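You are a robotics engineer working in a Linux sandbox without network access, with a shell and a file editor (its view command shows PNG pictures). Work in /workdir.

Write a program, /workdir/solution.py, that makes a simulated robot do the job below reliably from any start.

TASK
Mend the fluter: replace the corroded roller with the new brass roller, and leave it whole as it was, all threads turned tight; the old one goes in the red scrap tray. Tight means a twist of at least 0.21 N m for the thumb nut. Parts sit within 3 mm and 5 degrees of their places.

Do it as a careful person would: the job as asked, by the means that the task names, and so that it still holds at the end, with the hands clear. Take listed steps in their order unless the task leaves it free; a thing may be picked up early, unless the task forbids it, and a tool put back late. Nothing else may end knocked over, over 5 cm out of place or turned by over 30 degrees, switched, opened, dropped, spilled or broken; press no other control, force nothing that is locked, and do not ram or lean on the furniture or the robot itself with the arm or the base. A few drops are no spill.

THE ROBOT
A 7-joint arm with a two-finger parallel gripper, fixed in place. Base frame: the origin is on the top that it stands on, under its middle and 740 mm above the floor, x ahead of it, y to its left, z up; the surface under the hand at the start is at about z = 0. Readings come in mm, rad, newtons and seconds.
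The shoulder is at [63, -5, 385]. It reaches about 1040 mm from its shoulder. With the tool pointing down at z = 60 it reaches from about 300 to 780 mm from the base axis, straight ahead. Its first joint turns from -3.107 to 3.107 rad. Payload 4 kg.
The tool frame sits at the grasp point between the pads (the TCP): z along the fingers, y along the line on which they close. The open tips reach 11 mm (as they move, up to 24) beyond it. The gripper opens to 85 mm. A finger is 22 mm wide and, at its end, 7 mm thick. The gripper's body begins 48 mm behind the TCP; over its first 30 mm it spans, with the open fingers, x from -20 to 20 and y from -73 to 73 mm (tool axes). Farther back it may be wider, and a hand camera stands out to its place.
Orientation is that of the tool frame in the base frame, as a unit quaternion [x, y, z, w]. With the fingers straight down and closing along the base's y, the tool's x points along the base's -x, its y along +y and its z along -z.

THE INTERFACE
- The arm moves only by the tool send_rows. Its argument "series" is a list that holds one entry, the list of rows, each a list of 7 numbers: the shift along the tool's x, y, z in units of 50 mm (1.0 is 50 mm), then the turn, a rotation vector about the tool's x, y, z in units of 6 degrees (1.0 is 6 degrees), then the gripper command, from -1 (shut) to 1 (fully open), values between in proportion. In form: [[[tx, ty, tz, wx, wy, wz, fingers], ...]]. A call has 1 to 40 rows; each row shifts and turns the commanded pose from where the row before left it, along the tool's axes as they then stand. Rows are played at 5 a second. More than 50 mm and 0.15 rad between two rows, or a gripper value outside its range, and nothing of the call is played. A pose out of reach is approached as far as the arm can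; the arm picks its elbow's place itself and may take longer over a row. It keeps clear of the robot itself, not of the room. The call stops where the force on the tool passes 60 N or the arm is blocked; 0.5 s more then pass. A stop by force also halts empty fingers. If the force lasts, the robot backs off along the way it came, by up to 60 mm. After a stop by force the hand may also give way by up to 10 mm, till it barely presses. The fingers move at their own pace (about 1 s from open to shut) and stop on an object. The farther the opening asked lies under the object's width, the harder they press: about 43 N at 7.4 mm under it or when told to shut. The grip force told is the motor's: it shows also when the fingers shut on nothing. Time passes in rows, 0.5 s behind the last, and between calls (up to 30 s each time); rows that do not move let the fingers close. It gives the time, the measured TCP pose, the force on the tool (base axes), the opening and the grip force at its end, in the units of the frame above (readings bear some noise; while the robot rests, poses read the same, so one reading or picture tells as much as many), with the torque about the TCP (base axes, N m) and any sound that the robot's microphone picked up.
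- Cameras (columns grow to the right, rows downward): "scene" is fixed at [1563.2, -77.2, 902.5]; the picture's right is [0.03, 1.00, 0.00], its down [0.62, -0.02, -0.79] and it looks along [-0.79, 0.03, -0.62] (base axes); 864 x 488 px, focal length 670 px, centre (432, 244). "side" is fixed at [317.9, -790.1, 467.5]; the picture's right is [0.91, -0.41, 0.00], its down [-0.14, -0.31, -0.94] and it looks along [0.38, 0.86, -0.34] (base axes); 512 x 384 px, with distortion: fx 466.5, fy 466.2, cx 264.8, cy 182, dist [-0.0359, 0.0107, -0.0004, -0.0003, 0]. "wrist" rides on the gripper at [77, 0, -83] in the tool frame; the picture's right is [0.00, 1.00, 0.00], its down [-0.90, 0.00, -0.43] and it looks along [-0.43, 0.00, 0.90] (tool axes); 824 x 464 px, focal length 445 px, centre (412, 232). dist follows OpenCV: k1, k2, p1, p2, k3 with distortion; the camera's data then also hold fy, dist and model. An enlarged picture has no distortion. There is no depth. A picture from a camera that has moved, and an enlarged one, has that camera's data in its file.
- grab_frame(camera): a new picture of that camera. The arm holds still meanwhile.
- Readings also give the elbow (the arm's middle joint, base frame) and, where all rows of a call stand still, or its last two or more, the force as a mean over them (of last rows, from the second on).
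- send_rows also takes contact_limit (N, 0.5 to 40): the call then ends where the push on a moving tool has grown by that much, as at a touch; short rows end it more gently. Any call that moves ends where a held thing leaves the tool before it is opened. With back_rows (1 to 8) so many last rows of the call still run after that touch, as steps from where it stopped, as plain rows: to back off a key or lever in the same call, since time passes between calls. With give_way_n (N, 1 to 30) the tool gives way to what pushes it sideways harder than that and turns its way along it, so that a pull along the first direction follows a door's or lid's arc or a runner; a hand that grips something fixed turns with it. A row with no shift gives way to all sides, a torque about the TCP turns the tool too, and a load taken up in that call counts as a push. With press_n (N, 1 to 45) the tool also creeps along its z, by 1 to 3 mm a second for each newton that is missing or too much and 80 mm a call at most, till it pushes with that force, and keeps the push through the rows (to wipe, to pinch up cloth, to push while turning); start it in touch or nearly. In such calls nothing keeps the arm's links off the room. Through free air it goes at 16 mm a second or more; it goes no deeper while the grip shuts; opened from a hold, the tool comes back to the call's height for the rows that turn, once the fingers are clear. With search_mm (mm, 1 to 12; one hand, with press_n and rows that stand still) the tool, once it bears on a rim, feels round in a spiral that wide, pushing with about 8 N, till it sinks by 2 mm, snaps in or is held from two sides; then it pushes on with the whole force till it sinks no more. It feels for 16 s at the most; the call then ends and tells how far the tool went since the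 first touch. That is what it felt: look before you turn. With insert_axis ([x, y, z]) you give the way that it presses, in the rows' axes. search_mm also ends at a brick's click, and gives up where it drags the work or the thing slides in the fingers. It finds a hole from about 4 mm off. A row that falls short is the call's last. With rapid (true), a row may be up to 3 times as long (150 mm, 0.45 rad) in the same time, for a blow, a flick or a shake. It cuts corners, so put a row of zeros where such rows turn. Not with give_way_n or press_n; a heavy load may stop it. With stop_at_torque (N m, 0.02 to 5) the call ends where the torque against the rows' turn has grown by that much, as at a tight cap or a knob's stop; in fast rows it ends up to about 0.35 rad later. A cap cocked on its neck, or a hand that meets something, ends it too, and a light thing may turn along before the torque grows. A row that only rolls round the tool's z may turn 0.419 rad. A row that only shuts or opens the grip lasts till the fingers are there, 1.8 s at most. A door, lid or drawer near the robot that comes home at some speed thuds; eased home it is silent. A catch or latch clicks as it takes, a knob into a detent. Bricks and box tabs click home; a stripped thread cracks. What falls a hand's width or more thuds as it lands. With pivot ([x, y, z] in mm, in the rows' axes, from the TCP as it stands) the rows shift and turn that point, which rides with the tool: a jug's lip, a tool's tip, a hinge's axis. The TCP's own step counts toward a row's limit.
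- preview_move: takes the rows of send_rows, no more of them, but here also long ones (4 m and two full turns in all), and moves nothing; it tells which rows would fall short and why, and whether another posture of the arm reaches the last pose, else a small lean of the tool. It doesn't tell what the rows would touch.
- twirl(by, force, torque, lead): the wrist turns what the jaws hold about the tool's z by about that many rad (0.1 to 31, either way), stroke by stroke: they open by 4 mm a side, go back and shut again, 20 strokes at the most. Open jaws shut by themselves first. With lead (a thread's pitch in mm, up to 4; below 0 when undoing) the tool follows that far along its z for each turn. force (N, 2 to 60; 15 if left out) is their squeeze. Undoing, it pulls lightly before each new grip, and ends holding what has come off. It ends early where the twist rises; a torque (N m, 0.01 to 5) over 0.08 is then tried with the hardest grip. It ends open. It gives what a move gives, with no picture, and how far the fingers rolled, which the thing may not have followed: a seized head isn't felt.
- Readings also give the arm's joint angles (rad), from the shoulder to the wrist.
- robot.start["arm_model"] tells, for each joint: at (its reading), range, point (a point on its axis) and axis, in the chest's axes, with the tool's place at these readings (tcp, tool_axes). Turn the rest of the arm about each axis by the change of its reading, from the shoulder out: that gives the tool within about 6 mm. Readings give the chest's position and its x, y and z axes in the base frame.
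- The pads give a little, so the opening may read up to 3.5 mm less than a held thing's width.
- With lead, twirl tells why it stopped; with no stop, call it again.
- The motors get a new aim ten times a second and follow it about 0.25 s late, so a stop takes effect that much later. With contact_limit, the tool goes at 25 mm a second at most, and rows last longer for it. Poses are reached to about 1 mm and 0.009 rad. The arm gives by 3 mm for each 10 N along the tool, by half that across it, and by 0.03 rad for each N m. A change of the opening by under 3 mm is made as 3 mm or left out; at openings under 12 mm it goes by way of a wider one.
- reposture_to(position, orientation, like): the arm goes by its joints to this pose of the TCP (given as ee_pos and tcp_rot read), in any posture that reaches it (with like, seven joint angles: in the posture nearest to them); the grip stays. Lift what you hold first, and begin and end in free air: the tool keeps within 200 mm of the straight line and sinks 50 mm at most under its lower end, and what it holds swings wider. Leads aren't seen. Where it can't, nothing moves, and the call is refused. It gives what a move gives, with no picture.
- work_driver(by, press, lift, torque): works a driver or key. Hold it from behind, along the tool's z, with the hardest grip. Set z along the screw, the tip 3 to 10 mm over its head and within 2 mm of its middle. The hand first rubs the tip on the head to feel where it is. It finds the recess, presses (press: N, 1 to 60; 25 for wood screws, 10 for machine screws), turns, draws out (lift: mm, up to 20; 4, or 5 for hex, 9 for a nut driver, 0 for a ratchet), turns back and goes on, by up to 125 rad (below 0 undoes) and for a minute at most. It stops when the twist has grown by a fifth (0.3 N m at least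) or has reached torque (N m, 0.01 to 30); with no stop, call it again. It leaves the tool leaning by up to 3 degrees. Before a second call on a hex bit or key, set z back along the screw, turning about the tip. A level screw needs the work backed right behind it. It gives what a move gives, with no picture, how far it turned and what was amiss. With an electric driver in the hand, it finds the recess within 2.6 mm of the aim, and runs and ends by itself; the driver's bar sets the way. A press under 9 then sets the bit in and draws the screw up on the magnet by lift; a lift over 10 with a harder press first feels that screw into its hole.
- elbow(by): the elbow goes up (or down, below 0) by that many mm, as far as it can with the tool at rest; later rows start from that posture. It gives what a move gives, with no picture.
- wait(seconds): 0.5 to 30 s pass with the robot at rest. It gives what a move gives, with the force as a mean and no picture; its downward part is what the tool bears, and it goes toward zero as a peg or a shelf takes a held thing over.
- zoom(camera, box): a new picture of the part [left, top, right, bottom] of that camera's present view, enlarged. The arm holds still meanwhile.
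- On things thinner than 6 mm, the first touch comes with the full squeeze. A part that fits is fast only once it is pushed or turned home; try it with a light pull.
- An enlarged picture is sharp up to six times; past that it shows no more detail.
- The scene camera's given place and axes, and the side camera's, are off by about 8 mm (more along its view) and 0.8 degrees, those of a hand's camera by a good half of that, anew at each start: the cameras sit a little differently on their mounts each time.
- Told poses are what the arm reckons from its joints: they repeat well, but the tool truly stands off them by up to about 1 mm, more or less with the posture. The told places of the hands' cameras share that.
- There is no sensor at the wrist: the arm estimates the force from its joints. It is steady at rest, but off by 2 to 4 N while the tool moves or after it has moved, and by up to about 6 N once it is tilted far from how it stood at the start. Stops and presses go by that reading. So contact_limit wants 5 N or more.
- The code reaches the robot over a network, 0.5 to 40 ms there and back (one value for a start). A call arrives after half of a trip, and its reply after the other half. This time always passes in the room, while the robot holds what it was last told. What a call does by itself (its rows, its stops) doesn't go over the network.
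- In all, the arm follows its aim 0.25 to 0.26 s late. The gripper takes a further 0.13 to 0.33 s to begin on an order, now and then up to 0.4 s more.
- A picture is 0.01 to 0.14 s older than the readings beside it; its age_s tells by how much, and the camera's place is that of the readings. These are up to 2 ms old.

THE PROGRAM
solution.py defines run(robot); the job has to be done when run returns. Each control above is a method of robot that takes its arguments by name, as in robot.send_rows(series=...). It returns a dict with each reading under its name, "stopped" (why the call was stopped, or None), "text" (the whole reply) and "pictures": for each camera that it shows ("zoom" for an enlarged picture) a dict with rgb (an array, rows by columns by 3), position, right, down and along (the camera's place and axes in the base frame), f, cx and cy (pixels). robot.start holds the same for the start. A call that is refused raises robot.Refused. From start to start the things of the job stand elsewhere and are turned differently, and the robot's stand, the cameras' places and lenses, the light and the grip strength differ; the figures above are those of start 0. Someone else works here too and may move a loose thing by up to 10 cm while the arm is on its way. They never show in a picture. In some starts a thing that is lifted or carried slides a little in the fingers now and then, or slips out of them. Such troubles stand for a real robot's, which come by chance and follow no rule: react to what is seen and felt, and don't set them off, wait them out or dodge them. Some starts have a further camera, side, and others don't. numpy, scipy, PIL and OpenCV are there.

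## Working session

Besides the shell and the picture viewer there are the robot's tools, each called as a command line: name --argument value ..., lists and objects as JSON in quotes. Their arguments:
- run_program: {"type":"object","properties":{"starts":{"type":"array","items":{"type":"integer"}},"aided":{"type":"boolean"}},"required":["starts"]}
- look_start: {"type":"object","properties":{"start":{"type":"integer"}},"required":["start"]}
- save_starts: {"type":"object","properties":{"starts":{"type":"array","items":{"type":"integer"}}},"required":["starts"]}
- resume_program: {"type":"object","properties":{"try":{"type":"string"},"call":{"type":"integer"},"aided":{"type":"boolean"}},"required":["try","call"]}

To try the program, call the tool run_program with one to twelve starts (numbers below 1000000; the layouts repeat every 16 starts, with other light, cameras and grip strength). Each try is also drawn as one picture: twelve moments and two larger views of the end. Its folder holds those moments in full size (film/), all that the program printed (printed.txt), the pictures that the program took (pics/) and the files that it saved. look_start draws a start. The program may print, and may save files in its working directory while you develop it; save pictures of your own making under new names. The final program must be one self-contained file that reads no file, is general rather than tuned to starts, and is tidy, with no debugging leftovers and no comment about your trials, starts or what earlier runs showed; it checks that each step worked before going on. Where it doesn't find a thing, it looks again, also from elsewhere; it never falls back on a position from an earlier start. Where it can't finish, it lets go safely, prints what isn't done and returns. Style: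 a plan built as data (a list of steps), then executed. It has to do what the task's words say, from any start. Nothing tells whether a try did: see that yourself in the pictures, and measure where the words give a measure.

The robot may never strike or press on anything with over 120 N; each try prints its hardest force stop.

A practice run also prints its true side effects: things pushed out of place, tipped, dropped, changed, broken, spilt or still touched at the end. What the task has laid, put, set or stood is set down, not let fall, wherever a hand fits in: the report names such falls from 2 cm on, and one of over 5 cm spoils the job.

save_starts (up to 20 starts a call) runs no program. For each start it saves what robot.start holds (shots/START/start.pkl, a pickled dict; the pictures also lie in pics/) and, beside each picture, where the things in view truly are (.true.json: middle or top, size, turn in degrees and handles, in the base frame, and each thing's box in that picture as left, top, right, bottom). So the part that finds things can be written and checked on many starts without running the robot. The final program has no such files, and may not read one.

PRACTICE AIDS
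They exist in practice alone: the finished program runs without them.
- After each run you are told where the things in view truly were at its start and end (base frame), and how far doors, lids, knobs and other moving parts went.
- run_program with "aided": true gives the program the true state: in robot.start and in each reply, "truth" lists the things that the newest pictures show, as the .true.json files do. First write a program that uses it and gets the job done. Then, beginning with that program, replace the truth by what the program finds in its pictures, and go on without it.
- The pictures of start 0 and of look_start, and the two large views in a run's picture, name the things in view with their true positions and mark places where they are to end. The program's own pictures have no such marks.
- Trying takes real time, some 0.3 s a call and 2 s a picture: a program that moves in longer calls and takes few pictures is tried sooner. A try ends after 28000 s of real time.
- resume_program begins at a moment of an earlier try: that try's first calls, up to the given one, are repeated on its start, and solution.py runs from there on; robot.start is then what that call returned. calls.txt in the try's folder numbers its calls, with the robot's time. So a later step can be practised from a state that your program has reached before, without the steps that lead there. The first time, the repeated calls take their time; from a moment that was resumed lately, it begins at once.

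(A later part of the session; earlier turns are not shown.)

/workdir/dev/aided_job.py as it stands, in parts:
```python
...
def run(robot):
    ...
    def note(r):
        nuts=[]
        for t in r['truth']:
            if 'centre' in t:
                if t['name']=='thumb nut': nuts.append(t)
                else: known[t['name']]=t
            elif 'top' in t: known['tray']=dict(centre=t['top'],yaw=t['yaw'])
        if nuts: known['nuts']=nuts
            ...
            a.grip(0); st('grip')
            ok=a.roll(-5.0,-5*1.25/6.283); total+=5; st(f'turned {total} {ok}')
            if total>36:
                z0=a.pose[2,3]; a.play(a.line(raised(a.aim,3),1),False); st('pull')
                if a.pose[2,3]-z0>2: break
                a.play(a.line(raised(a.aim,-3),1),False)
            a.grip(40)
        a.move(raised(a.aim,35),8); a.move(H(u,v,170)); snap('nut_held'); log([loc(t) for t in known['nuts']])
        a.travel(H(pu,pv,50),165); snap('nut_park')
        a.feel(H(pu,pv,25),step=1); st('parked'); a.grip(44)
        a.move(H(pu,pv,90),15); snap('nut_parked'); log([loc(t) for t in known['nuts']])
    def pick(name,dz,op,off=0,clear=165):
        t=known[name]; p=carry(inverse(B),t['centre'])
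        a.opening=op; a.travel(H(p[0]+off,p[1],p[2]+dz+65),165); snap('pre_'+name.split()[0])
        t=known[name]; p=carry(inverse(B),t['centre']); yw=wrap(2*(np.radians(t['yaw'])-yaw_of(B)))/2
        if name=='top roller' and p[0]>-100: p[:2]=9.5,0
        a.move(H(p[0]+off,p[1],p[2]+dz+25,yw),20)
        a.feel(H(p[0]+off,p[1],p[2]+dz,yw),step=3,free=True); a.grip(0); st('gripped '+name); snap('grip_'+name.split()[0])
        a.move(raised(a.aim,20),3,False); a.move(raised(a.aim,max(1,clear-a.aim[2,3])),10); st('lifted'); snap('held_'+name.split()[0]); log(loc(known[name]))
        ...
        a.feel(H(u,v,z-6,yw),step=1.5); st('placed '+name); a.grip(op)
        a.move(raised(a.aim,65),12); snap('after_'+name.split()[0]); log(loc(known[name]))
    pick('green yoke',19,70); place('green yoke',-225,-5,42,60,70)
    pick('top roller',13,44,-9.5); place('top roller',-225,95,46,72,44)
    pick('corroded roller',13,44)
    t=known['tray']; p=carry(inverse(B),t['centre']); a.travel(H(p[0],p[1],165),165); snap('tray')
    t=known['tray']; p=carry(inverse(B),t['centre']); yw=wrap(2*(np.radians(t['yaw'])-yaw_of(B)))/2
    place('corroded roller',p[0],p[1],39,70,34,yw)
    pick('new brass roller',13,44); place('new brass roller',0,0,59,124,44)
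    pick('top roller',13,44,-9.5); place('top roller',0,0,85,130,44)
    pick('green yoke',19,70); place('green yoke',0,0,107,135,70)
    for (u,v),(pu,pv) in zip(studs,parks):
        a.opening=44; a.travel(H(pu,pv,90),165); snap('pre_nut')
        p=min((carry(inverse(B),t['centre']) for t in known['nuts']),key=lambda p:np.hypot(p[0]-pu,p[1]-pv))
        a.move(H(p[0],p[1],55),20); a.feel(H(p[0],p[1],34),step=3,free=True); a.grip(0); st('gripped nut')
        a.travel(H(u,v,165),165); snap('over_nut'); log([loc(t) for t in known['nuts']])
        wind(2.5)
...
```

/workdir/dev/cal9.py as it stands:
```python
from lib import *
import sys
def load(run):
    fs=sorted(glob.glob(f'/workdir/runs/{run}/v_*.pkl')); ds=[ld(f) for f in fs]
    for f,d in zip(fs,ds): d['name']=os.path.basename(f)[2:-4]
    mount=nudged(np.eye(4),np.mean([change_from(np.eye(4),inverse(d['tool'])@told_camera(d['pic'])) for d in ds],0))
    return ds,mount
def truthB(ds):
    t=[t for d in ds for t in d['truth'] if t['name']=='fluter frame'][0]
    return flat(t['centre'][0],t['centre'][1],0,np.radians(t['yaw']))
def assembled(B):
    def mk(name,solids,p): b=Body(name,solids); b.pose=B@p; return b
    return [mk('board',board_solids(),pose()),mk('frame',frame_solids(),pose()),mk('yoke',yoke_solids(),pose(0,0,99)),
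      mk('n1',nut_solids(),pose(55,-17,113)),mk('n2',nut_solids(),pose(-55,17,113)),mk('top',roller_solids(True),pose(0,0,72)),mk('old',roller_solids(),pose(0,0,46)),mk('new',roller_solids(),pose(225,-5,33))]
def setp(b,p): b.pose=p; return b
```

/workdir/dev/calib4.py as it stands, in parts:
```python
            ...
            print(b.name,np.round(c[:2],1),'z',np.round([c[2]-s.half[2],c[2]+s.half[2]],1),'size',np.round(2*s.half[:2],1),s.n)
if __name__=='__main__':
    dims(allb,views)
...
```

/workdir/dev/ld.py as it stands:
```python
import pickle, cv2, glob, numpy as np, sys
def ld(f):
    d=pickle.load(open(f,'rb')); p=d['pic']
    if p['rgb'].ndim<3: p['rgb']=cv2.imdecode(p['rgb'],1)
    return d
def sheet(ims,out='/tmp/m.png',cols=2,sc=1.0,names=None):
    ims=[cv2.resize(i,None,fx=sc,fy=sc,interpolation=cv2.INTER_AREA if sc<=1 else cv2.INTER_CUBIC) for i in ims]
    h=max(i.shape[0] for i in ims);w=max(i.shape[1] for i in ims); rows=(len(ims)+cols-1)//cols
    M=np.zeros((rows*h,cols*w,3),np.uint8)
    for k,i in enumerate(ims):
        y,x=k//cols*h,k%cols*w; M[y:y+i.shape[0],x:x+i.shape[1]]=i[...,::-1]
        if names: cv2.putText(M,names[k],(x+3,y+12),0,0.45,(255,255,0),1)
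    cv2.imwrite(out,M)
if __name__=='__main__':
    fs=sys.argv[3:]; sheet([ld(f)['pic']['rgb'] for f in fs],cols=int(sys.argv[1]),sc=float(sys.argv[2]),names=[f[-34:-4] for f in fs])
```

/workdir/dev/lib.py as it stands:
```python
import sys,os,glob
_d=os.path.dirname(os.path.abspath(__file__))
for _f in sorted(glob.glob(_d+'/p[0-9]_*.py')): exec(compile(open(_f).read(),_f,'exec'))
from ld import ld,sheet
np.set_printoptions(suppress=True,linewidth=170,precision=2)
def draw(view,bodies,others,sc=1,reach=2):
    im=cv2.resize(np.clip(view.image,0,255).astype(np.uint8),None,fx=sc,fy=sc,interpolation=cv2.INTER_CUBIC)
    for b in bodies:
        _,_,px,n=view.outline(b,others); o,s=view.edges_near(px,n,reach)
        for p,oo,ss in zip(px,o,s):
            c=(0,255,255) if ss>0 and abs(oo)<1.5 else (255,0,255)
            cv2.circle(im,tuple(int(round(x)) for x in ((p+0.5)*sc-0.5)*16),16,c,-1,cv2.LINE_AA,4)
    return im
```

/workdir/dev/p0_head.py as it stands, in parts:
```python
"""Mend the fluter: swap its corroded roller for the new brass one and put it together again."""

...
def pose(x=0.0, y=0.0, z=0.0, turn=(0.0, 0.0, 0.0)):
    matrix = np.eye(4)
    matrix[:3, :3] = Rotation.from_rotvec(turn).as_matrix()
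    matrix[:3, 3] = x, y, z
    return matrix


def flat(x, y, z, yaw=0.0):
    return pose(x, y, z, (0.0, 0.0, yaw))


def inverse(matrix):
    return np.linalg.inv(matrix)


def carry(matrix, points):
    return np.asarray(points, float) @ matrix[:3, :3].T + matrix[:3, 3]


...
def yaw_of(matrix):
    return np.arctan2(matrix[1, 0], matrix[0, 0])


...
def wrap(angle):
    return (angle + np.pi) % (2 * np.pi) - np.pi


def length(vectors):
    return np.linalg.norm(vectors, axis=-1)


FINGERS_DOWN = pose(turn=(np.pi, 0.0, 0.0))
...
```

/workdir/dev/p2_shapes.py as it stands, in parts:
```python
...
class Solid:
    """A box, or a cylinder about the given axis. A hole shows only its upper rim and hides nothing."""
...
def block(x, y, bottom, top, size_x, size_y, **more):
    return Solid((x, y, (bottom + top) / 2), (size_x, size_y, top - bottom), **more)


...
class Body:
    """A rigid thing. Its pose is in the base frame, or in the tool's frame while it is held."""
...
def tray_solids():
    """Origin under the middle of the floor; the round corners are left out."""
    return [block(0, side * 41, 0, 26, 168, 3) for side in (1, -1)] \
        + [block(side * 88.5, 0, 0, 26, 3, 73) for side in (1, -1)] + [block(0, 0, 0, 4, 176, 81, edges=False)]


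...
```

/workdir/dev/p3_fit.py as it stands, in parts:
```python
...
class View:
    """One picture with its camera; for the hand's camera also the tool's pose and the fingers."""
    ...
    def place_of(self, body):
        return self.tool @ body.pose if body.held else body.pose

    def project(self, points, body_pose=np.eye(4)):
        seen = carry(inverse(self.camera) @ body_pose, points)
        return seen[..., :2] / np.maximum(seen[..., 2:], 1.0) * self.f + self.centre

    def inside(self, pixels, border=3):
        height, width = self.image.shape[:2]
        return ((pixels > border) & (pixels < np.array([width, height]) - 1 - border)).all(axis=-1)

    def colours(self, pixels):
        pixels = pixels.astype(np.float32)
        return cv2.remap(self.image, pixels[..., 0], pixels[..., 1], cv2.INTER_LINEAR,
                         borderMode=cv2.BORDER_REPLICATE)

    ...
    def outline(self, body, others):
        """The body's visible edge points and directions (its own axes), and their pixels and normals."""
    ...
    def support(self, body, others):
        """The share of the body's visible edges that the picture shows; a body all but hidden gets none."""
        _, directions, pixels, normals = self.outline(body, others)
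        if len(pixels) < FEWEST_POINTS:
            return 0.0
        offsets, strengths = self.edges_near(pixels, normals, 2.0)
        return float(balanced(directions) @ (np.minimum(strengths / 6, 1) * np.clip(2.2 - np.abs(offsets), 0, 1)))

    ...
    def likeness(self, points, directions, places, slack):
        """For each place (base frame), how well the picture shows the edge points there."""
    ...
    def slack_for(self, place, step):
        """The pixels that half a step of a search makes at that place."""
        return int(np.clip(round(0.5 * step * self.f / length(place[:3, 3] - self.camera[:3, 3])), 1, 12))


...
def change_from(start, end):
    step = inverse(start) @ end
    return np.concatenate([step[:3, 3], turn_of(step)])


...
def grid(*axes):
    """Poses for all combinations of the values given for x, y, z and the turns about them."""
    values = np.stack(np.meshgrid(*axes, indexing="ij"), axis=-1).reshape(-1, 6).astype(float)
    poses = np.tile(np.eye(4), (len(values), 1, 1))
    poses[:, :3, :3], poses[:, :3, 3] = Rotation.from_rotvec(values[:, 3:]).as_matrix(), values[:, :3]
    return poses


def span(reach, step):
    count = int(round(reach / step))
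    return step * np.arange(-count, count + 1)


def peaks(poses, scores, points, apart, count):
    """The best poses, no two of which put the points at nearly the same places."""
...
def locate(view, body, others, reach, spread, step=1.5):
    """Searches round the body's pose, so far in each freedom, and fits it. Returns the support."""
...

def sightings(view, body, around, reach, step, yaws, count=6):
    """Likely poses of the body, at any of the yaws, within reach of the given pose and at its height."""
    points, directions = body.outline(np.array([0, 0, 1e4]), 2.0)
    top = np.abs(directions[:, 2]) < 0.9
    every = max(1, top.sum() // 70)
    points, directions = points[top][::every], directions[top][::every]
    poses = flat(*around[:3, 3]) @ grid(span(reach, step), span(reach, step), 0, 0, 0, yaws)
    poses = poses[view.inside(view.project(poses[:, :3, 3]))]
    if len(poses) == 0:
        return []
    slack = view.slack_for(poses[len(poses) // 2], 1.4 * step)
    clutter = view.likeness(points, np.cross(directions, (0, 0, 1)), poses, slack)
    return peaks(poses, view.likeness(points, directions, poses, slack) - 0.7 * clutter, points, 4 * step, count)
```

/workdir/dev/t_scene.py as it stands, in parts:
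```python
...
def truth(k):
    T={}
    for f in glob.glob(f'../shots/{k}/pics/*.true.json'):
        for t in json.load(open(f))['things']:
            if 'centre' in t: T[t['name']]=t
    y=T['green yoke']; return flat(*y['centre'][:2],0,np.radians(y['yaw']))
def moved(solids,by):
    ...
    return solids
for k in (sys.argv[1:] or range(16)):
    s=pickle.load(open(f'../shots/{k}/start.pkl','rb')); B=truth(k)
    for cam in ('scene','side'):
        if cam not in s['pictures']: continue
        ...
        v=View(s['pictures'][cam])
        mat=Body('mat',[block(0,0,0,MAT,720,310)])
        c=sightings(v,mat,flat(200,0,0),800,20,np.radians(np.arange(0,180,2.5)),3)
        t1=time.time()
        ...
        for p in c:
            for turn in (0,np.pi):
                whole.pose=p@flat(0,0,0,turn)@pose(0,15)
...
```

save_starts --starts '[16,17,18,19,20,21,22,23,24,25,26,27,28,29,30,31]'

```text
shots/16: start.pkl, pics/000_scene.true.json, pics/000_wrist.true.json, pics/000_side.true.json
shots/17: start.pkl, pics/000_scene.true.json, pics/000_wrist.true.json, pics/000_side.true.json
shots/18: start.pkl, pics/000_scene.true.json, pics/000_wrist.true.json, pics/000_side.true.json
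shots/19: start.pkl, pics/000_scene.true.json, pics/000_wrist.true.json, pics/000_side.true.json
shots/20: start.pkl, pics/000_scene.true.json, pics/000_wrist.true.json, pics/000_side.true.json
shots/21: start.pkl, pics/000_scene.true.json, pics/000_wrist.true.json, pics/000_side.true.json
shots/22: start.pkl, pics/000_scene.true.json, pics/000_wrist.true.json, pics/000_side.true.json
shots/23: start.pkl, pics/000_scene.true.json, pics/000_wrist.true.json, pics/000_side.true.json
shots/24: start.pkl, pics/000_scene.true.json, pics/000_wrist.true.json, pics/000_side.true.json
shots/25: start.pkl, pics/000_scene.true.json, pics/000_wrist.true.json, pics/000_side.true.json
shots/26: start.pkl, pics/000_scene.true.json, pics/000_wrist.true.json, pics/000_side.true.json
shots/27: start.pkl, pics/000_scene.true.json, pics/000_wrist.true.json, pics/000_side.true.json
shots/28: start.pkl, pics/000_scene.true.json, pics/000_wrist.true.json, pics/000_side.true.json
shots/29: start.pkl, pics/000_scene.true.json, pics/000_wrist.true.json, pics/000_side.true.json
shots/30: start.pkl, pics/000_scene.true.json, pics/000_wrist.true.json, pics/000_side.true.json
shots/31: start.pkl, pics/000_scene.true.json, pics/000_wrist.true.json, pics/000_side.true.json
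```

```bash
cd /workdir/dev; python3 - <<'E'
s=open('p3_fit.py').read()
a=s.index('def sightings')
s=s[:a]+'''def sightings(view, body, spots, yaws, step, count):
    """The likeliest poses of the body, lying level at one of the spots and turned by one of the yaws."""
    points, directions = body.outline(np.array([0, 0, 1e4]), 2.0)
    level = np.flatnonzero(np.abs(directions[:, 2]) < 0.9)
    level = level[::max(1, len(level) // 70)]
    points, directions = points[level], directions[level]
    spots = spots[view.inside(view.project(spots))]
    if len(spots) == 0:
        return []
    poses = np.tile(grid(0, 0, 0, 0, 0, yaws), (len(spots), 1, 1))
    poses[:, :3, 3] = np.repeat(spots, len(yaws), axis=0)
    slack = view.slack_for(flat(*np.median(spots, axis=0)), 1.4 * step)
    clutter = view.likeness(points, np.cross(directions, (0, 0, 1)), poses, slack)
    return peaks(poses, view.likeness(points, directions, poses, slack) - 0.7 * clutter, points, 4 * step, count)


def spots_round(centre, reach, step):
    return grid(span(reach, step), span(reach, step), 0, 0, 0, 0)[:, :3, 3] + centre
'''
open('p3_fit.py','w').write(s)
s=open('t_scene.py').read()
s=s.replace("c=sightings(v,mat,flat(200,0,0),800,20,np.radians(np.arange(0,180,2.5)),3)","""spots=spots_round((60,0,0),900,10); px=v.project(spots+(0,0,75)); spots=spots[v.inside(px)]
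        r,g,b=v.colours(v.project(spots+(0,0,75))[None])[0].T
        spots=spots[(g>1.15*r+3)&(g>0.95*b)]
        c=sightings(v,mat,spots,np.radians(np.arange(0,180,2)),14,4); print(len(spots),end=' ')""")
s=s.replace("mat=Body('mat',[block(0,0,0,MAT,720,310)])","mat=Body('mat',[block(0,0,0,MAT,720,310)])").replace("range(16)","range(32)").replace("for cam in ('scene','side')","for cam in ('scene',)")
s=s.replace("for turn in (0,np.pi):","for turn in (0,np.pi):")
open('t_scene.py','w').write(s)
E
python3 t_scene.py | cut -c1-130
```

```text
165 0 scene 0.2 1.4 [(0.89, [8.0, 33.0, 2.0, -0.0]), (0.56, [-1.0, 14.0, -9.0, 180.0]), (0.55, [15.0, 17.0, 11.0, -176.0])]
171 1 scene 0.1 1.3 [(0.85, [-5.0, -8.0, 4.0, -0.0]), (0.53, [-1.0, -32.0, -2.0, 180.0]), (0.49, [2.0, -27.0, -4.0, 5.0])]
197 2 scene 0.1 1.4 [(0.9, [-2.0, 6.0, -14.0, -0.0]), (0.6, [-5.0, -23.0, -18.0, 180.0]), (0.52, [-3.0, -10.0, -15.0, -4.0])]
230 3 scene 0.2 1.3 [(0.56, [-15.0, -2.0, -1.0, 3.0]), (0.49, [-76.0, -10.0, -2.0, 0.0]), (0.45, [-11.0, -29.0, 2.0, -177.0])]
162 4 scene 0.1 1.2 [(0.87, [-9.0, 0.0, 12.0, 0.0]), (0.48, [0.0, 29.0, -8.0, 6.0]), (0.46, [-10.0, -26.0, 9.0, 180.0])]
139 5 scene 0.1 1.4 [(0.92, [-24.0, 9.0, 9.0, 1.0]), (0.57, [-31.0, -11.0, -2.0, -179.0]), (0.56, [-19.0, 20.0, 20.0, 4.0])]
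351 6 scene 0.2 1.3 [(0.92, [6.0, 9.0, 1.0, 0.0]), (0.52, [13.0, -11.0, -7.0, 180.0]), (0.38, [202.0, 233.0, -15.0, 172.0])]
180 7 scene 0.1 1.4 [(0.91, [9.0, 35.0, -0.0, -1.0]), (0.58, [9.0, 50.0, -1.0, 4.0]), (0.55, [14.0, 22.0, 4.0, -176.0])]
220 8 scene 0.2 1.2 [(0.61, [-14.0, -0.0, -7.0, -1.0]), (0.43, [-18.0, -29.0, -4.0, 179.0]), (0.41, [-16.0, -19.0, 10.0, 176.0])]
312 9 scene 0.2 1.4 [(0.87, [-19.0, 9.0, 6.0, 0.0]), (0.51, [-22.0, -15.0, 2.0, -179.0]), (0.46, [-15.0, -30.0, 11.0, 1.0])]
169 10 scene 0.2 1.4 [(0.91, [-2.0, 14.0, 12.0, -0.0]), (0.52, [-4.0, -10.0, 8.0, -180.0]), (0.45, [-5.0, 29.0, 4.0, -177.0])]
157 11 scene 0.1 1.1 [(0.65, [-5.0, 5.0, -14.0, -2.0]), (0.53, [-10.0, -2.0, 17.0, -1.0]), (0.49, [-5.0, -13.0, 5.0, 176.0])]
123 12 scene 0.1 1.3 [(0.86, [1.0, 12.0, -2.0, -1.0]), (0.47, [-6.0, -11.0, -9.0, 180.0]), (0.45, [10.0, -7.0, 9.0, -175.0])]
168 13 scene 0.1 1.4 [(0.77, [1.0, 14.0, -18.0, -0.0]), (0.56, [14.0, 6.0, -8.0, 6.0]), (0.52, [38.0, -43.0, 20.0, 178.0])]
407 14 scene 0.2 1.4 [(0.89, [-7.0, -2.0, -1.0, 0.0]), (0.49, [-13.0, -24.0, -6.0, -180.0]), (0.48, [3.0, 14.0, 14.0, 4.0])]
226 15 scene 0.2 1.4 [(0.88, [-5.0, 8.0, -1.0, -0.0]), (0.52, [-5.0, -22.0, -2.0, 180.0]), (0.5, [-14.0, -17.0, 19.0, -4.0])]
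144 16 scene 0.1 1.4 [(0.89, [-13.0, 20.0, -0.0, 0.0]), (0.51, [-19.0, -2.0, -7.0, -180.0]), (0.48, [-20.0, -8.0, -6.0, -5.0])]
174 17 scene 0.1 1.2 [(0.88, [14.0, -11.0, 10.0, 0.0]), (0.54, [27.0, -13.0, -7.0, 2.0]), (0.5, [15.0, -41.0, 9.0, -180.0])]
185 18 scene 0.2 1.2 [(0.87, [-8.0, 17.0, 7.0, 1.0]), (0.43, [-7.0, -1.0, 2.0, -4.0]), (0.43, [-13.0, -4.0, 13.0, 178.0])]
298 19 scene 0.2 1.3 [(0.89, [21.0, 7.0, 13.0, 0.0]), (0.48, [21.0, -16.0, 11.0, 180.0]), (0.46, [20.0, 28.0, 21.0, -4.0])]
172 20 scene 0.1 1.4 [(0.73, [-6.0, -8.0, 6.0, -1.0]), (0.56, [6.0, 27.0, -13.0, 3.0]), (0.51, [-7.0, -18.0, 6.0, 177.0])]
189 21 scene 0.2 1.3 [(0.93, [-8.0, -4.0, -5.0, 0.0]), (0.57, [-9.0, -33.0, -5.0, -180.0]), (0.5, [-5.0, 8.0, 1.0, 4.0])]
180 22 scene 0.2 1.2 [(0.83, [-13.0, -1.0, 5.0, 0.0]), (0.46, [-14.0, -25.0, 1.0, 180.0]), (0.42, [-15.0, -7.0, 8.0, 176.0])]
236 23 scene 0.2 1.3 [(0.88, [-8.0, -11.0, -15.0, 0.0]), (0.48, [-7.0, -36.0, -19.0, 180.0]), (0.45, [117.0, 167.0, 18.0, -1.0])]
213 24 scene 0.1 1.4 [(0.87, [-35.0, -1.0, -0.0, 1.0]), (0.51, [-27.0, -18.0, -10.0, -180.0]), (0.49, [-23.0, 45.0, -19.0, 5.0])]
111 25 scene 0.1 1.4 [(0.92, [-5.0, -4.0, -16.0, -0.0]), (0.57, [-5.0, -34.0, -16.0, 180.0]), (0.47, [7.0, -20.0, -0.0, -176.0])]
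168 26 scene 0.1 1.3 [(0.69, [0.0, -23.0, -5.0, -1.0]), (0.52, [-12.0, -29.0, 9.0, -4.0]), (0.48, [-4.0, -59.0, 1.0, 1.0])]
387 27 scene 0.2 1.4 [(0.88, [-6.0, -7.0, 13.0, -1.0]), (0.46, [-6.0, -37.0, 12.0, 179.0]), (0.39, [163.0, 280.0, -4.0, 177.0])]
139 28 scene 0.1 1.4 [(0.91, [-4.0, 9.0, -1.0, 0.0]), (0.55, [-18.0, -7.0, -12.0, -179.0]), (0.51, [-26.0, -0.0, -23.0, -4.0])]
177 29 scene 0.2 1.2 [(0.71, [1.0, -1.0, -28.0, -1.0]), (0.5, [-10.0, -34.0, -21.0, 178.0]), (0.47, [-15.0, -39.0, -3.0, 5.0])]
127 30 scene 0.1 1.4 [(0.91, [4.0, -16.0, -2.0, 0.0]), (0.63, [-4.0, -43.0, -7.0, -180.0]), (0.55, [-3.0, 11.0, -7.0, -5.0])]
231 31 scene 0.2 1.3 [(0.88, [3.0, -9.0, 3.0, -1.0]), (0.55, [1.0, -17.0, 7.0, 176.0]), (0.54, [13.0, -27.0, -7.0, 179.0])]
```

```bash
cd /workdir/dev; cat > t_local.py <<'E'
from cal9 import *
import time
rng=np.random.default_rng(0)
def joined(bodies,origin):
    solids=[]
    for b in bodies:
        off=(inverse(origin)@b.pose)[:3,3]
        solids+=[Solid(s.centre+off,2*s.half,s.axis,s.edges,s.hole) for s in b.solids]
    w=Body('whole',solids); w.pose=origin.copy(); return w
def calibrate(ds,mount,B):
    views=[View(ds[i]['pic'],mount,ds[i]['width']) for i in (1,2,4)]
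    v=views[0]
    s=locate(v,v.fingers,[],(12,12,12,0,0,0),[5,5,5,.003,.003,.003])
    E=inverse(mount)@inverse(v.fingers.pose)@mount; v.fingers.pose=np.eye(4)
    print('fingers',s,change_from(np.eye(4),E)*[1,1,1,1e3,1e3,1e3])
    for v in views: v.camera=v.told@E
    allb=assembled(B); whole=joined(allb,B); whole.pose=B@flat(*rng.uniform(-30,30,2),0,rng.uniform(-.04,.04))
    s=locate(views[0],whole,[],(45,45,0,0,0,.06),[10,10,3,.005,.005,.03],4)
    print('whole',s,change_from(B,whole.pose))
    B2=flat(*whole.pose[:2,3],0,yaw_of(whole.pose)); whole.pose=B2
    E=fit(views,{whole:(B2,[5,5,.1,1e-4,1e-4,.02])},[],(10,7,5,3,2.5,2),E,True)
    print('E',change_from(np.eye(4),E)*[1,1,1,1e3,1e3,1e3],change_from(B,whole.pose)*[1,1,1,57,57,57],[round(v.support(whole,[]),2) for v in views],[round(v.support(v.fingers,[]),2) for v in views])
    return E,whole.pose
NAMES={'green yoke':'yoke','top roller':'top','corroded roller':'old','new brass roller':'new','red scrap tray':'tray','fluter frame':'frame'}
OFF={'yoke':(0,0,10.75),'top':(-9.5,0,0),'tray':(0,0,-13),'frame':(0,0,-60),'n1':(0,0,7),'n2':(0,0,7)}
def apply_truth(d,bs):
    seen=set()
    for t in d['truth']:
        if 'centre' not in t: continue
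        n=NAMES.get(t['name'])
        if t['name']=='thumb nut':
            n='n1' if int(d['name'][:2])<10 else None
            dist={k:length(bs[k].true[:3,3]-t['centre']) for k in('n1','n2') if k not in seen}
            still=[k for k in dist if dist[k]<9]
            if still: n=still[0]
            else: n='n1' if (int(d['name'][:2])<10 or 45<=int(d['name'][:2])<51) else 'n2'
        if n: bs[n].true=flat(*t['centre'],np.radians(t['yaw']))@pose(*OFF.get(n,(0,0,0))); seen.add(n)
    return seen
def which(d):
    k=int(d['name'][:2]); n=d['name'][3:]
    if 'nut' in n or 'screw' in n: return 'n1' if k<10 or 45<=k<51 else 'n2'
    for a,b in (('green','yoke'),('top','top'),('corroded','old'),('new','new'),('tray','tray')):
        if a in n: return b
def setup(run):
    ds,mount=load(run); B=truthB(ds); E,B2=calibrate(ds,mount,B)
    allb=assembled(B); tray=Body('tray',tray_solids()); tray.pose=B@pose(225,-105,9); allb.append(tray); bs={b.name:b for b in allb}
    for b in allb: b.true=b.pose.copy()
    bs['board'].true=B2
    return ds,mount,B,E,allb,bs
if __name__=='__main__':
  for run in sys.argv[1:]:
    ds,mount,B,E,allb,bs=setup(run); ims=[];names=[]
    for d in ds:
        apply_truth(d,bs); n=which(d)
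        if not n or 'screw' in d['name']: continue
        v=View(d['pic'],mount,d['width']); v.camera=v.told@E
        held=any(x in d['name'] for x in('held','over','grip','nut_park')) and 'parked' not in d['name']
        for b in allb:
            if abs(wrap(yaw_of(b.true)-yaw_of(B)))>2: b.true=b.true@flat(0,0,0,np.pi)
            b.pose=b.true.copy(); b.held=False
        b=bs[n]; out=[]; t0=time.time()
        for k in range(3):
            if held:
                b.held=True; b.pose=inverse(v.tool)@b.true@pose(rng.uniform(-3,3),0,rng.uniform(-3,3),(0,rng.uniform(-.05,.05),0))
                if n[0]=='n' and n!='new': b.pose[:3,:3]=FINGERS_DOWN[:3,:3]
                s=locate(v,b,allb,(7,0,7,0,.12,0),[3,.3,3,.004,.05,.004])
            else:
                b.pose=b.true@flat(*rng.uniform(-5,5,2),0,rng.uniform(-.05,.05))
                s=locate(v,b,allb,(10,10,0,0,0,0 if n in('n1','n2') else .1),[3,3,.2,.002,.002,.05])
            e=change_from(b.true,v.place_of(b)); out.append(f'{s:.2f} '+str(np.round(e[[0,1,2,4,5]]*[1,1,1,57.3,57.3],1)))
        f=bs['frame']; fs=''
        if length(v.tool[:2,3]-B[:2,3])<70:
            f.pose=f.true@flat(*rng.uniform(-1,1,2),0,rng.uniform(-.01,.01)); s=locate(v,f,allb,(3,3,0,0,0,.02),[1,1,.2,.001,.001,.01],1.0)
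            fs=f'F {s:.2f} '+str(np.round(change_from(B,f.pose)[[0,1,5]]*[1,1,57.3],1))
        print(d['name'].ljust(18),*[o.ljust(34) for o in out],fs,f'{(time.time()-t0)/3:.2f}s')
        cv2.imwrite(f"/tmp/o_{run}_{d['name'][:2]}.png",draw(v,[b,f],allb)[...,::-1])
E
python3 t_local.py 009_start0
```

```text
fingers 0.9593549108756131 [-4.75  1.11  2.07 -0.33  1.25  2.  ]
whole 0.9074772702972587 [ 1.94 -0.65  0.19 -0.   -0.   -0.  ]
E [-4.88  0.73  2.28 -3.32  4.07  4.89] [ 0.45  0.34  0.01  0.    0.   -0.09] [0.91, 0.88, 0.94] [0.93, 0.98, 1.0]
06_nut_on          0.86 [0.2 0.7 0.  0.  2.4]         0.83 [ 0.2  0.8 -0.  -0.   0.2]    0.85 [ 0.1  0.7 -0.   0.  -2.8]    F 0.95 [ 0.7  0.8 -0.1] 0.16s
07_nut_held        0.55 [ -2.8   1.1  -3.8   4.4 -42.7] 0.64 [ -0.9  -0.   -1.    0.5 -42.7] 0.54 [ -2.4   0.7  -3.2   2.7 -42.7] F 0.98 [0.1 0.3 0.1] 0.17s
08_nut_park        0.50 [  3.2  -0.6   3.9  -2.9 -42. ] 0.72 [  0.1   0.9  -0.2  -0.1 -42. ] 0.70 [  0.6   0.6   0.3  -0.2 -42. ]  0.10s
09_nut_parked      0.86 [1.  0.9 0.  0.  2.5]         0.86 [ 1.   0.9  0.   0.  -1. ]    0.86 [ 1.   0.9  0.   0.  -0.6]     0.09s
10_nut_on          0.82 [0.3 0.7 0.  0.  0.7]         0.80 [ 0.3  0.9 -0.  -0.   1.6]    0.82 [ 0.4  0.9 -0.   0.  -2.5]    F 1.00 [ 0.  -1.6 -0.1] 0.14s
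11_nut_held        0.62 [  4.   -2.8   5.5  -3.9 -49.9] 0.62 [  0.2  -0.5  -0.1   0.9 -49.9] 0.65 [ -0.1   0.5  -1.    1.9 -49.9] F 0.98 [ 0.3 -0.1 -0.1] 0.15s
12_nut_park        0.22 [  0.6  -3.2   1.    4.7 -49.8] 0.50 [  1.6  -1.5   2.   -1.2 -49.8] 0.50 [ -3.4   3.7  -7.1   4.9 -49.7]  0.10s
13_nut_parked      0.84 [ 0.2 -0.4 -0.   0.   1.5]    0.86 [ 0.2 -0.3 -0.   0.   1.6]    0.82 [ 0.2 -0.4 -0.   0.   1.2]     0.09s
14_pre_green       0.89 [ 0.5  0.3  0.2  0.  -0. ]    0.89 [ 0.5  0.3  0.2  0.  -0. ]    0.89 [ 0.5  0.3  0.2  0.  -0. ]    F 0.92 [ 0.5  0.2 -0. ] 0.21s
15_grip_green      0.89 [1.4 0.7 1.  0.1 0.2]         0.89 [1.4 0.6 0.9 0.2 0.1]         0.89 [1.4 0.7 0.9 0.2 0.2]         F 0.92 [ 0.7  0.4 -0.1] 0.20s
16_held_green      0.91 [ 1.3  0.6  0.5 -0.1  0.2]    0.91 [ 1.3  0.6  0.5 -0.1  0.2]    0.91 [ 1.3  0.6  0.5 -0.1  0.2]    F 0.00 [-0.3 -0.1  0.5] 0.14s
17_over_green      0.87 [ 0.9  0.2  0.2  0.1 -0.2]    0.88 [ 0.9  0.2  0.2  0.1 -0.2]    0.91 [ 1.   0.2  0.3  0.2 -0.2]     0.14s
18_after_green     0.92 [ 0.2  0.3  0.2  0.  -0.1]    0.91 [ 0.3  0.3  0.2  0.  -0.1]    0.92 [ 0.2  0.3  0.2  0.  -0.1]     0.14s
19_pre_top         0.80 [ 0.8  1.3 -0.   0.  -0.9]    0.80 [ 0.9  1.2  0.   0.  -0.3]    0.81 [ 0.8 -0.8  0.   0.   0.7]    F 0.93 [ 0.2  0.3 -0.1] 0.21s
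20_grip_top        0.78 [ 0.5  0.  -1.5  1.7  0.1]    0.79 [ 0.4  0.1 -2.8  1.8 -0. ]    0.79 [ 0.5  0.  -0.9  1.9  0.2]    F 0.89 [ 0.6  0.2 -0.1] 0.23s
21_held_top        0.65 [-0.2 -0.1  3.5  1.9  0.1]    0.73 [-0.3  0.2  0.3  2.   0.2]    0.65 [-0.2 -0.1  3.6  1.9  0.1]    F 0.98 [ 0.6  0.2 -0. ] 0.24s
22_over_top        0.72 [ 0.5 -0.1 -0.   2.1  0.3]    0.69 [ 0.5 -0.3  1.5  2.   0. ]    0.64 [ 0.5 -0.3  1.4  2.   0.1]     0.16s
23_after_top       0.55 [-2.8  0.2  0.  -0.   0.3]    0.57 [-3.4  0.2  0.  -0.   0.4]    0.54 [-2.   0.2  0.  -0.   0.3]     0.15s
24_pre_corroded    0.73 [ 0.6 -0.3  0.   0.   0.1]    0.74 [ 0.6 -0.3  0.   0.   0.1]    0.75 [ 0.7 -0.3  0.   0.   0.3]    F 0.95 [ 0.6  0.2 -0.1] 0.22s
25_grip_corroded   0.68 [0.3 0.1 3.9 0.4 0.2]         0.72 [ 0.8  0.2  4.3 -0.2  0.2]    0.68 [0.3 0.1 3.7 0.7 0.2]         F 0.81 [ 0.4  0.4 -0.1] 0.21s
26_held_corroded   0.59 [0.5 0.1 2.8 1.5 0.3]         0.60 [0.6 0.  2.2 3.1 0.2]         0.60 [0.6 0.  2.4 3.1 0.2]         F 0.95 [ 0.6  0.4 -0.1] 0.22s
27_tray            0.69 [-1.9 -0.4 -0.   0.   0.5]    0.71 [ 1.9  0.6 -0.  -0.  -0.5]    0.69 [ 0.1 -0.4 -0.   0.   0.5]     0.16s
28_over_corroded   0.63 [ 1.8  0.5  6.8  1.  -0.2]    0.59 [ 1.6  0.4  7.8  3.  -0.1]    0.63 [ 1.8  0.5  6.7  1.1 -0.2]     0.14s
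29_after_corroded  0.73 [ 0.2 -0.2  0.   0.   0.6]    0.73 [ 0.3  1.3  0.  -0.  -0.5]    0.73 [ 0.3 -0.2  0.  -0.   0.6]     0.14s
30_pre_new         0.69 [ 0.5  1.5 -0.   0.   0. ]    0.76 [-0.2  1.2  0.  -0.  -0.6]    0.75 [-0.3  1.5 -0.  -0.  -0. ]     0.13s
31_grip_new        0.67 [ 0.3  0.2 -4.1 -4.   0.2]    0.67 [ 0.2  0.2 -4.  -4.1  0.2]    0.67 [ 0.3  0.2 -4.  -4.   0.2]     0.14s
32_held_new        0.65 [ 0.6 -0.   2.2 -0.1 -0.1]    0.70 [-0.   0.2 -4.1 -3.8  0.2]    0.68 [-0.3 -0.  -0.2  0.9  0.5]     0.14s
33_over_new        0.74 [ 1.6  0.4  7.4  1.1 -0.1]    0.71 [ 1.3  0.3  7.1  1.3 -0.1]    0.74 [ 1.6  0.4  7.4  1.  -0.1]    F 0.93 [0.2 0.3 0.1] 0.21s
34_after_new       0.77 [ 0.3 -0.5 -0.   0.   1. ]    0.78 [ 0.4  1.5  0.   0.  -0.9]    0.78 [ 0.4  1.5  0.   0.  -0.8]    F 0.94 [ 0.5  0.4 -0.1] 0.21s
35_pre_top         0.55 [8.8 1.6 0.  0.  1.3]         0.55 [-3.2  0.   0.  -0.   0.1]    0.48 [-3.2  2.  -0.  -0.  -1.1]     0.14s
36_grip_top        0.62 [-0.2  0.1  0.6 -6.6  0.2]    0.64 [ 0.9  0.1  1.8 -8.2  0.3]    0.63 [ 1.7  0.1  2.7 -9.4  0.1]     0.15s
37_held_top        0.63 [-0.6  0.5  0.9 -6.4  0.2]    0.62 [-0.3  0.3 -0.  -7.1  0.3]    0.63 [-0.5  0.5  0.6 -6.7  0.2]     0.15s
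38_over_top        0.67 [ 0.5  0.   2.2 -7.9  0.3]    0.63 [-0.6  0.3 -2.4 -7.1 -0. ]    0.66 [ 0.4  0.1  2.4 -7.6  0.2]    F 0.92 [ 0.6  0.2 -0.1] 0.22s
39_after_top       0.81 [ 0.6  1.6 -0.   0.  -0. ]    0.81 [ 0.6  1.6 -0.   0.  -0. ]    0.80 [ 0.6  1.6 -0.   0.  -0. ]    F 0.93 [ 0.7  0.4 -0.1] 0.22s
40_pre_green       0.86 [ 0.5  0.2  0.2  0.  -0.1]    0.90 [ 0.3  0.2  0.3  0.  -0.1]    0.86 [ 0.5  0.2  0.2  0.  -0.1]     0.14s
41_grip_green      0.73 [1.  0.3 3.5 1.2 0.2]         0.73 [1.2 0.3 3.6 1.2 0.2]         0.73 [1.1 0.2 3.9 1.5 0.3]          0.14s
42_held_green      0.93 [ 0.8  0.2  0.6 -0.  -0. ]    0.93 [ 0.8  0.2  0.6 -0.  -0. ]    0.93 [ 0.8  0.2  0.6 -0.  -0. ]     0.16s
43_over_green      0.80 [ 0.9  0.4  1.  -0.2 -0.2]    0.94 [ 0.5  0.4  1.  -0.3 -0.2]    0.95 [ 0.5  0.4  1.  -0.2 -0.2]    F 0.00 [ 0.5 -0.8 -0.1] 0.14s
44_after_green     0.79 [ 0.1  0.1  0.1  0.  -0.2]    0.79 [ 0.2  0.1  0.1  0.  -0.2]    0.79 [ 0.2  0.1  0.1  0.  -0.2]    F 0.86 [ 0.4  0.1 -0.1] 0.21s
45_pre_nut         0.83 [0.9 0.6 0.  0.  0.4]         0.82 [0.9 0.6 0.  0.  1.6]         0.83 [ 0.9  0.6 -0.   0.  -0.8]     0.09s
46_over_nut        0.68 [ -0.9   1.   -2.4   1.4 -45.1] 0.50 [ -5.5   3.7  -7.7   0.1 -45.1] 0.61 [  1.3  -0.3   0.8  -1.  -45.1] F 0.94 [-0.2  0.4 -0. ] 0.16s
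50_nut_done        0.81 [ 0.1 -0.1  0.  -0.   1.3]    0.81 [-0.  -0.2  0.  -0.  -1.2]    0.81 [ 0.1 -0.1  0.  -0.   1.1]    F 0.95 [-0.2  0.2 -0. ] 0.16s
51_pre_nut         0.84 [ 0.3 -0.2 -0.  -0.  -0.1]    0.84 [ 0.2 -0.5 -0.   0.  -2. ]    0.84 [ 0.2 -0.4  0.   0.   1. ]     0.09s
52_over_nut        0.88 [  3.6  -3.6   8.1  -2.5 -39.9] 0.99 [ -0.6   2.8  -3.4   4.1 -39.8] 0.99 [  0.2   1.7  -1.4  -0.6 -39.9] F 0.96 [ 0.4 -0.  -0.4] 0.13s
56_nut_done        0.87 [ 0.7  0.5  0.  -0.  -2.2]    0.87 [ 0.7  0.5  0.  -0.  -1.6]    0.87 [ 0.7  0.5  0.  -0.  -1.8]    F 0.95 [ 0.4 -0.3 -0.5] 0.13s
```

```bash
cd /workdir/dev; cat > crop.py <<'E'
import sys,cv2,numpy as np
from ld import sheet
# crop.py cols scale l t r b files
a=sys.argv; l,t,r,b=map(int,a[3:7])
sheet([cv2.imread(f)[t:b,l:r,::-1] for f in a[7:]],cols=int(a[1]),sc=float(a[2]),names=[f[-16:-4] for f in a[7:]])
E
python3 crop.py 3 1.7 270 0 590 464 /tmp/o_009_start0_{07,12,46,21,28,33}.png
```

```text
(no output)
```

View /tmp/m.png

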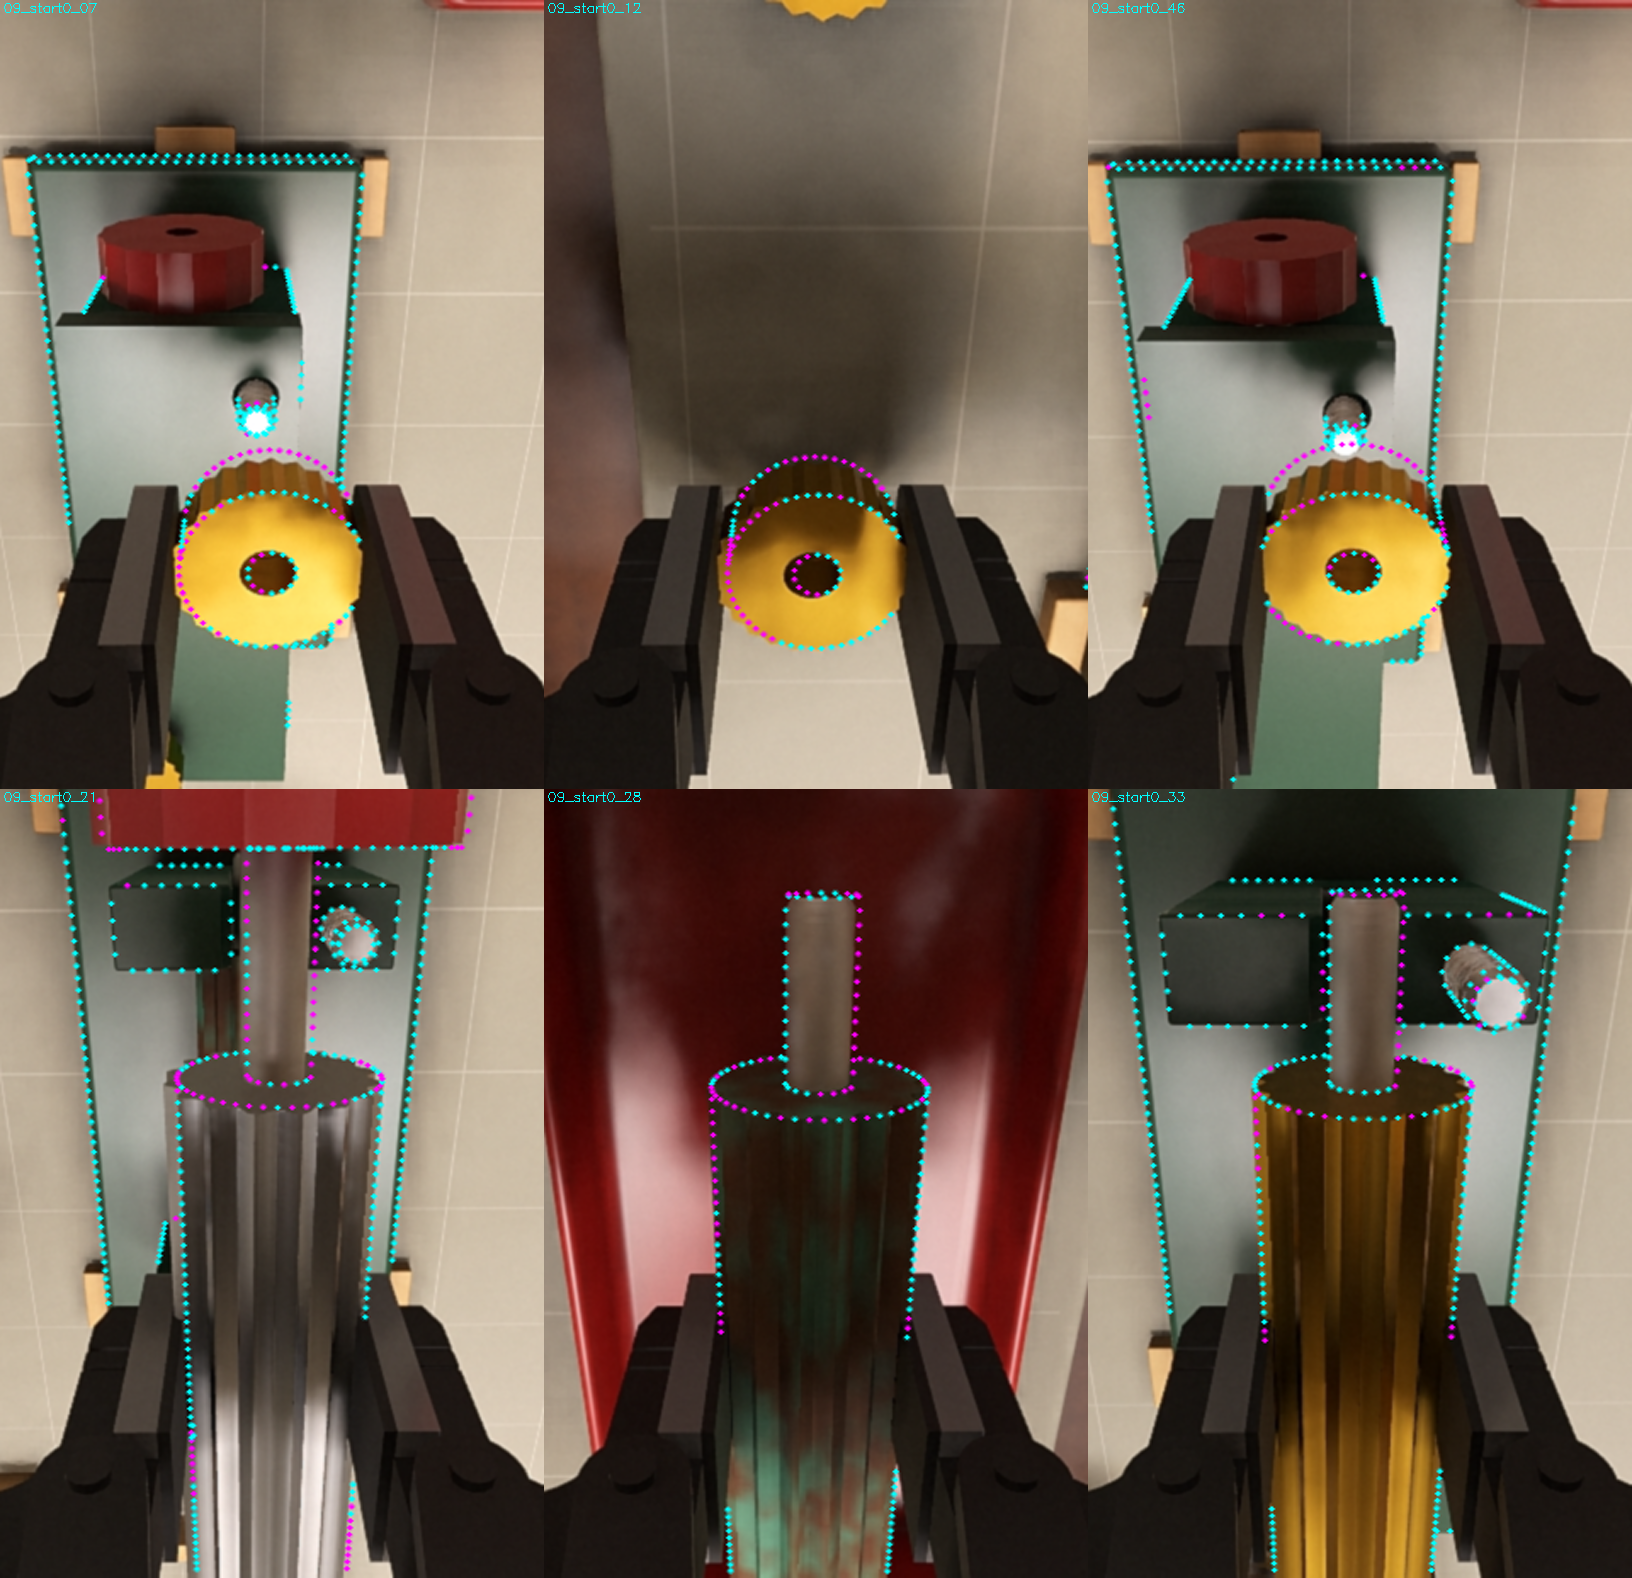

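```bash
cd /workdir/dev; python3 - <<'E'
from t_local import *
for run in ['009_start0','009_start10','009_start11']:
    ds,mount=load(run); print(run)
    for d in ds:
        held=any(x in d['name'] for x in('held','over','grip','nut_park')) and 'parked' not in d['name']
        if not held: continue
        n=which(d); T=d['tool']
        c=[(carry(inverse(T),t['centre']),t) for t in d['truth'] if 'centre' in t and (NAMES.get(t['name'])==n or (t['name']=='thumb nut' and n in('n1','n2')))]
        if c:
            p,t=min(c,key=lambda c:length(c[0])); print(' ',d['name'].ljust(18),np.round(p,1),t['tilt'],t['foot_top_z'][1]-t['foot_top_z'][0],d['width'])
E
```

```text
009_start0
  07_nut_held        [ 0.3  0.1 18.7] 0 14.0 29.2
  08_nut_park        [ 0.9  0.8 19. ] 0 14.0 29.2
  11_nut_held        [-0.2  0.6 18.9] 0 14.0 29.2
  12_nut_park        [ 0.2  1.1 18.3] 0 14.0 29.2
  15_grip_green      [-0.7  0.7 18.9] 0 21.0 54.0
  16_held_green      [-0.5  0.6 18.4] 0 22.0 54.0
  17_over_green      [-0.3  0.2 18.2] 0 22.0 54.0
  20_grip_top        [ 9.3  0.7 11.8] 12 48.0 25.2
  21_held_top        [10.2  0.8 12.6] 12 47.0 25.2
  22_over_top        [ 9.3  0.6 12. ] 12 48.0 25.2
  25_grip_corroded   [-0.2  0.7 12.3] 13 31.0 25.2
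  26_held_corroded   [-0.6  0.6 12.3] 13 31.0 25.2
  28_over_corroded   [-0.8  0.5 11.3] 13 31.0 25.2
  31_grip_new        [-0.3  0.7 11.6] 11 30.0 25.2
  32_held_new        [-0.5  0.8 11.3] 11 30.0 25.2
  33_over_new        [-0.3  0.1 11.6] 11 30.0 25.2
  36_grip_top        [10.   0.5 12.7] 11 68.0 25.6
  37_held_top        [ 9.7  0.6 12.9] 11 68.0 25.6
  38_over_top        [ 9.9  0.1 13.5] 11 68.0 25.6
  41_grip_green      [-0.8  1.  18.9] 0 21.0 54.0
  42_held_green      [-0.5  0.2 18.3] 0 21.0 54.0
  43_over_green      [-0.7  0.3 18.7] 0 22.0 54.0
  46_over_nut        [-0.7  0.4 19.6] 4 17.0 29.2
  52_over_nut        [109.6  34.6  59.3] 0 14.0 0.0
009_start10
  07_nut_held        [ 0.7 -0.  18.6] 0 14.0 29.6
  08_nut_park        [ 0.4 -0.1 19.2] 0 14.0 29.6
  11_nut_held        [ 0.1 -0.1 18.9] 0 14.0 29.6
  12_nut_park        [ 1.1  0.1 19. ] 0 14.0 29.6
  15_grip_green      [ 0.5 -0.2 18.5] 0 21.0 54.0
  16_held_green      [ 0.2  0.5 18.5] 0 21.0 54.0
  17_over_green      [ 0.9 -0.5 18.2] 0 22.0 54.0
  20_grip_top        [-9.8 -0.1 12.5] 10 46.0 25.2
  21_held_top        [-9.5  0.3 12.4] 10 47.0 25.2
  22_over_top        [-9.6 -0.2 12.6] 10 46.0 25.2
  25_grip_corroded   [-0.1 -0.3 12.7] 13 31.0 25.2
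  26_held_corroded   [ 0.9 -0.1 11.8] 13 31.0 25.2
  28_over_corroded   [ 0.3  0.2 12.4] 13 32.0 25.2
  31_grip_new        [ 0.6 -0.3 12.7] 12 31.0 25.2
  32_held_new        [ 0.5 -0.1 12.8] 12 31.0 25.2
  33_over_new        [ 0.2  0.1 12.6] 12 31.0 25.2
  36_grip_top        [-9.8 -0.6 12.5] 14 71.0 25.6
  37_held_top        [-9.5  0.1 13.3] 14 72.0 25.6
  38_over_top        [-9.5  0.3 13.5] 14 72.0 25.6
  41_grip_green      [ 0.6 -0.  18.6] 0 21.0 54.0
009_start11
  07_nut_held        [-0.2  0.4 18.1] 0 14.0 29.6
  08_nut_park        [-0.3  0.1 18.2] 0 14.0 29.6
  11_nut_held        [-0.4  0.6 19.5] 0 14.0 29.2
  12_nut_park        [-0.1 -0.4 19.4] 0 14.0 29.2
  15_grip_green      [-0.4  0.1 18.7] 0 21.0 54.0
  16_held_green      [-1.  -0.2 18.4] 0 22.0 54.0
  17_over_green      [-0.5 -0.2 17.9] 0 23.0 54.0
  20_grip_top        [ 8.8  0.7 13. ] 12 48.0 25.2
  21_held_top        [ 9.7 -0.1 13.2] 12 48.0 25.2
  22_over_top        [ 9.9 -0.  13. ] 12 48.0 25.2
  25_grip_corroded   [-0.1  0.7 12.7] 13 31.0 25.2
  26_held_corroded   [-0.3 -0.3 12.7] 13 31.0 25.2
```

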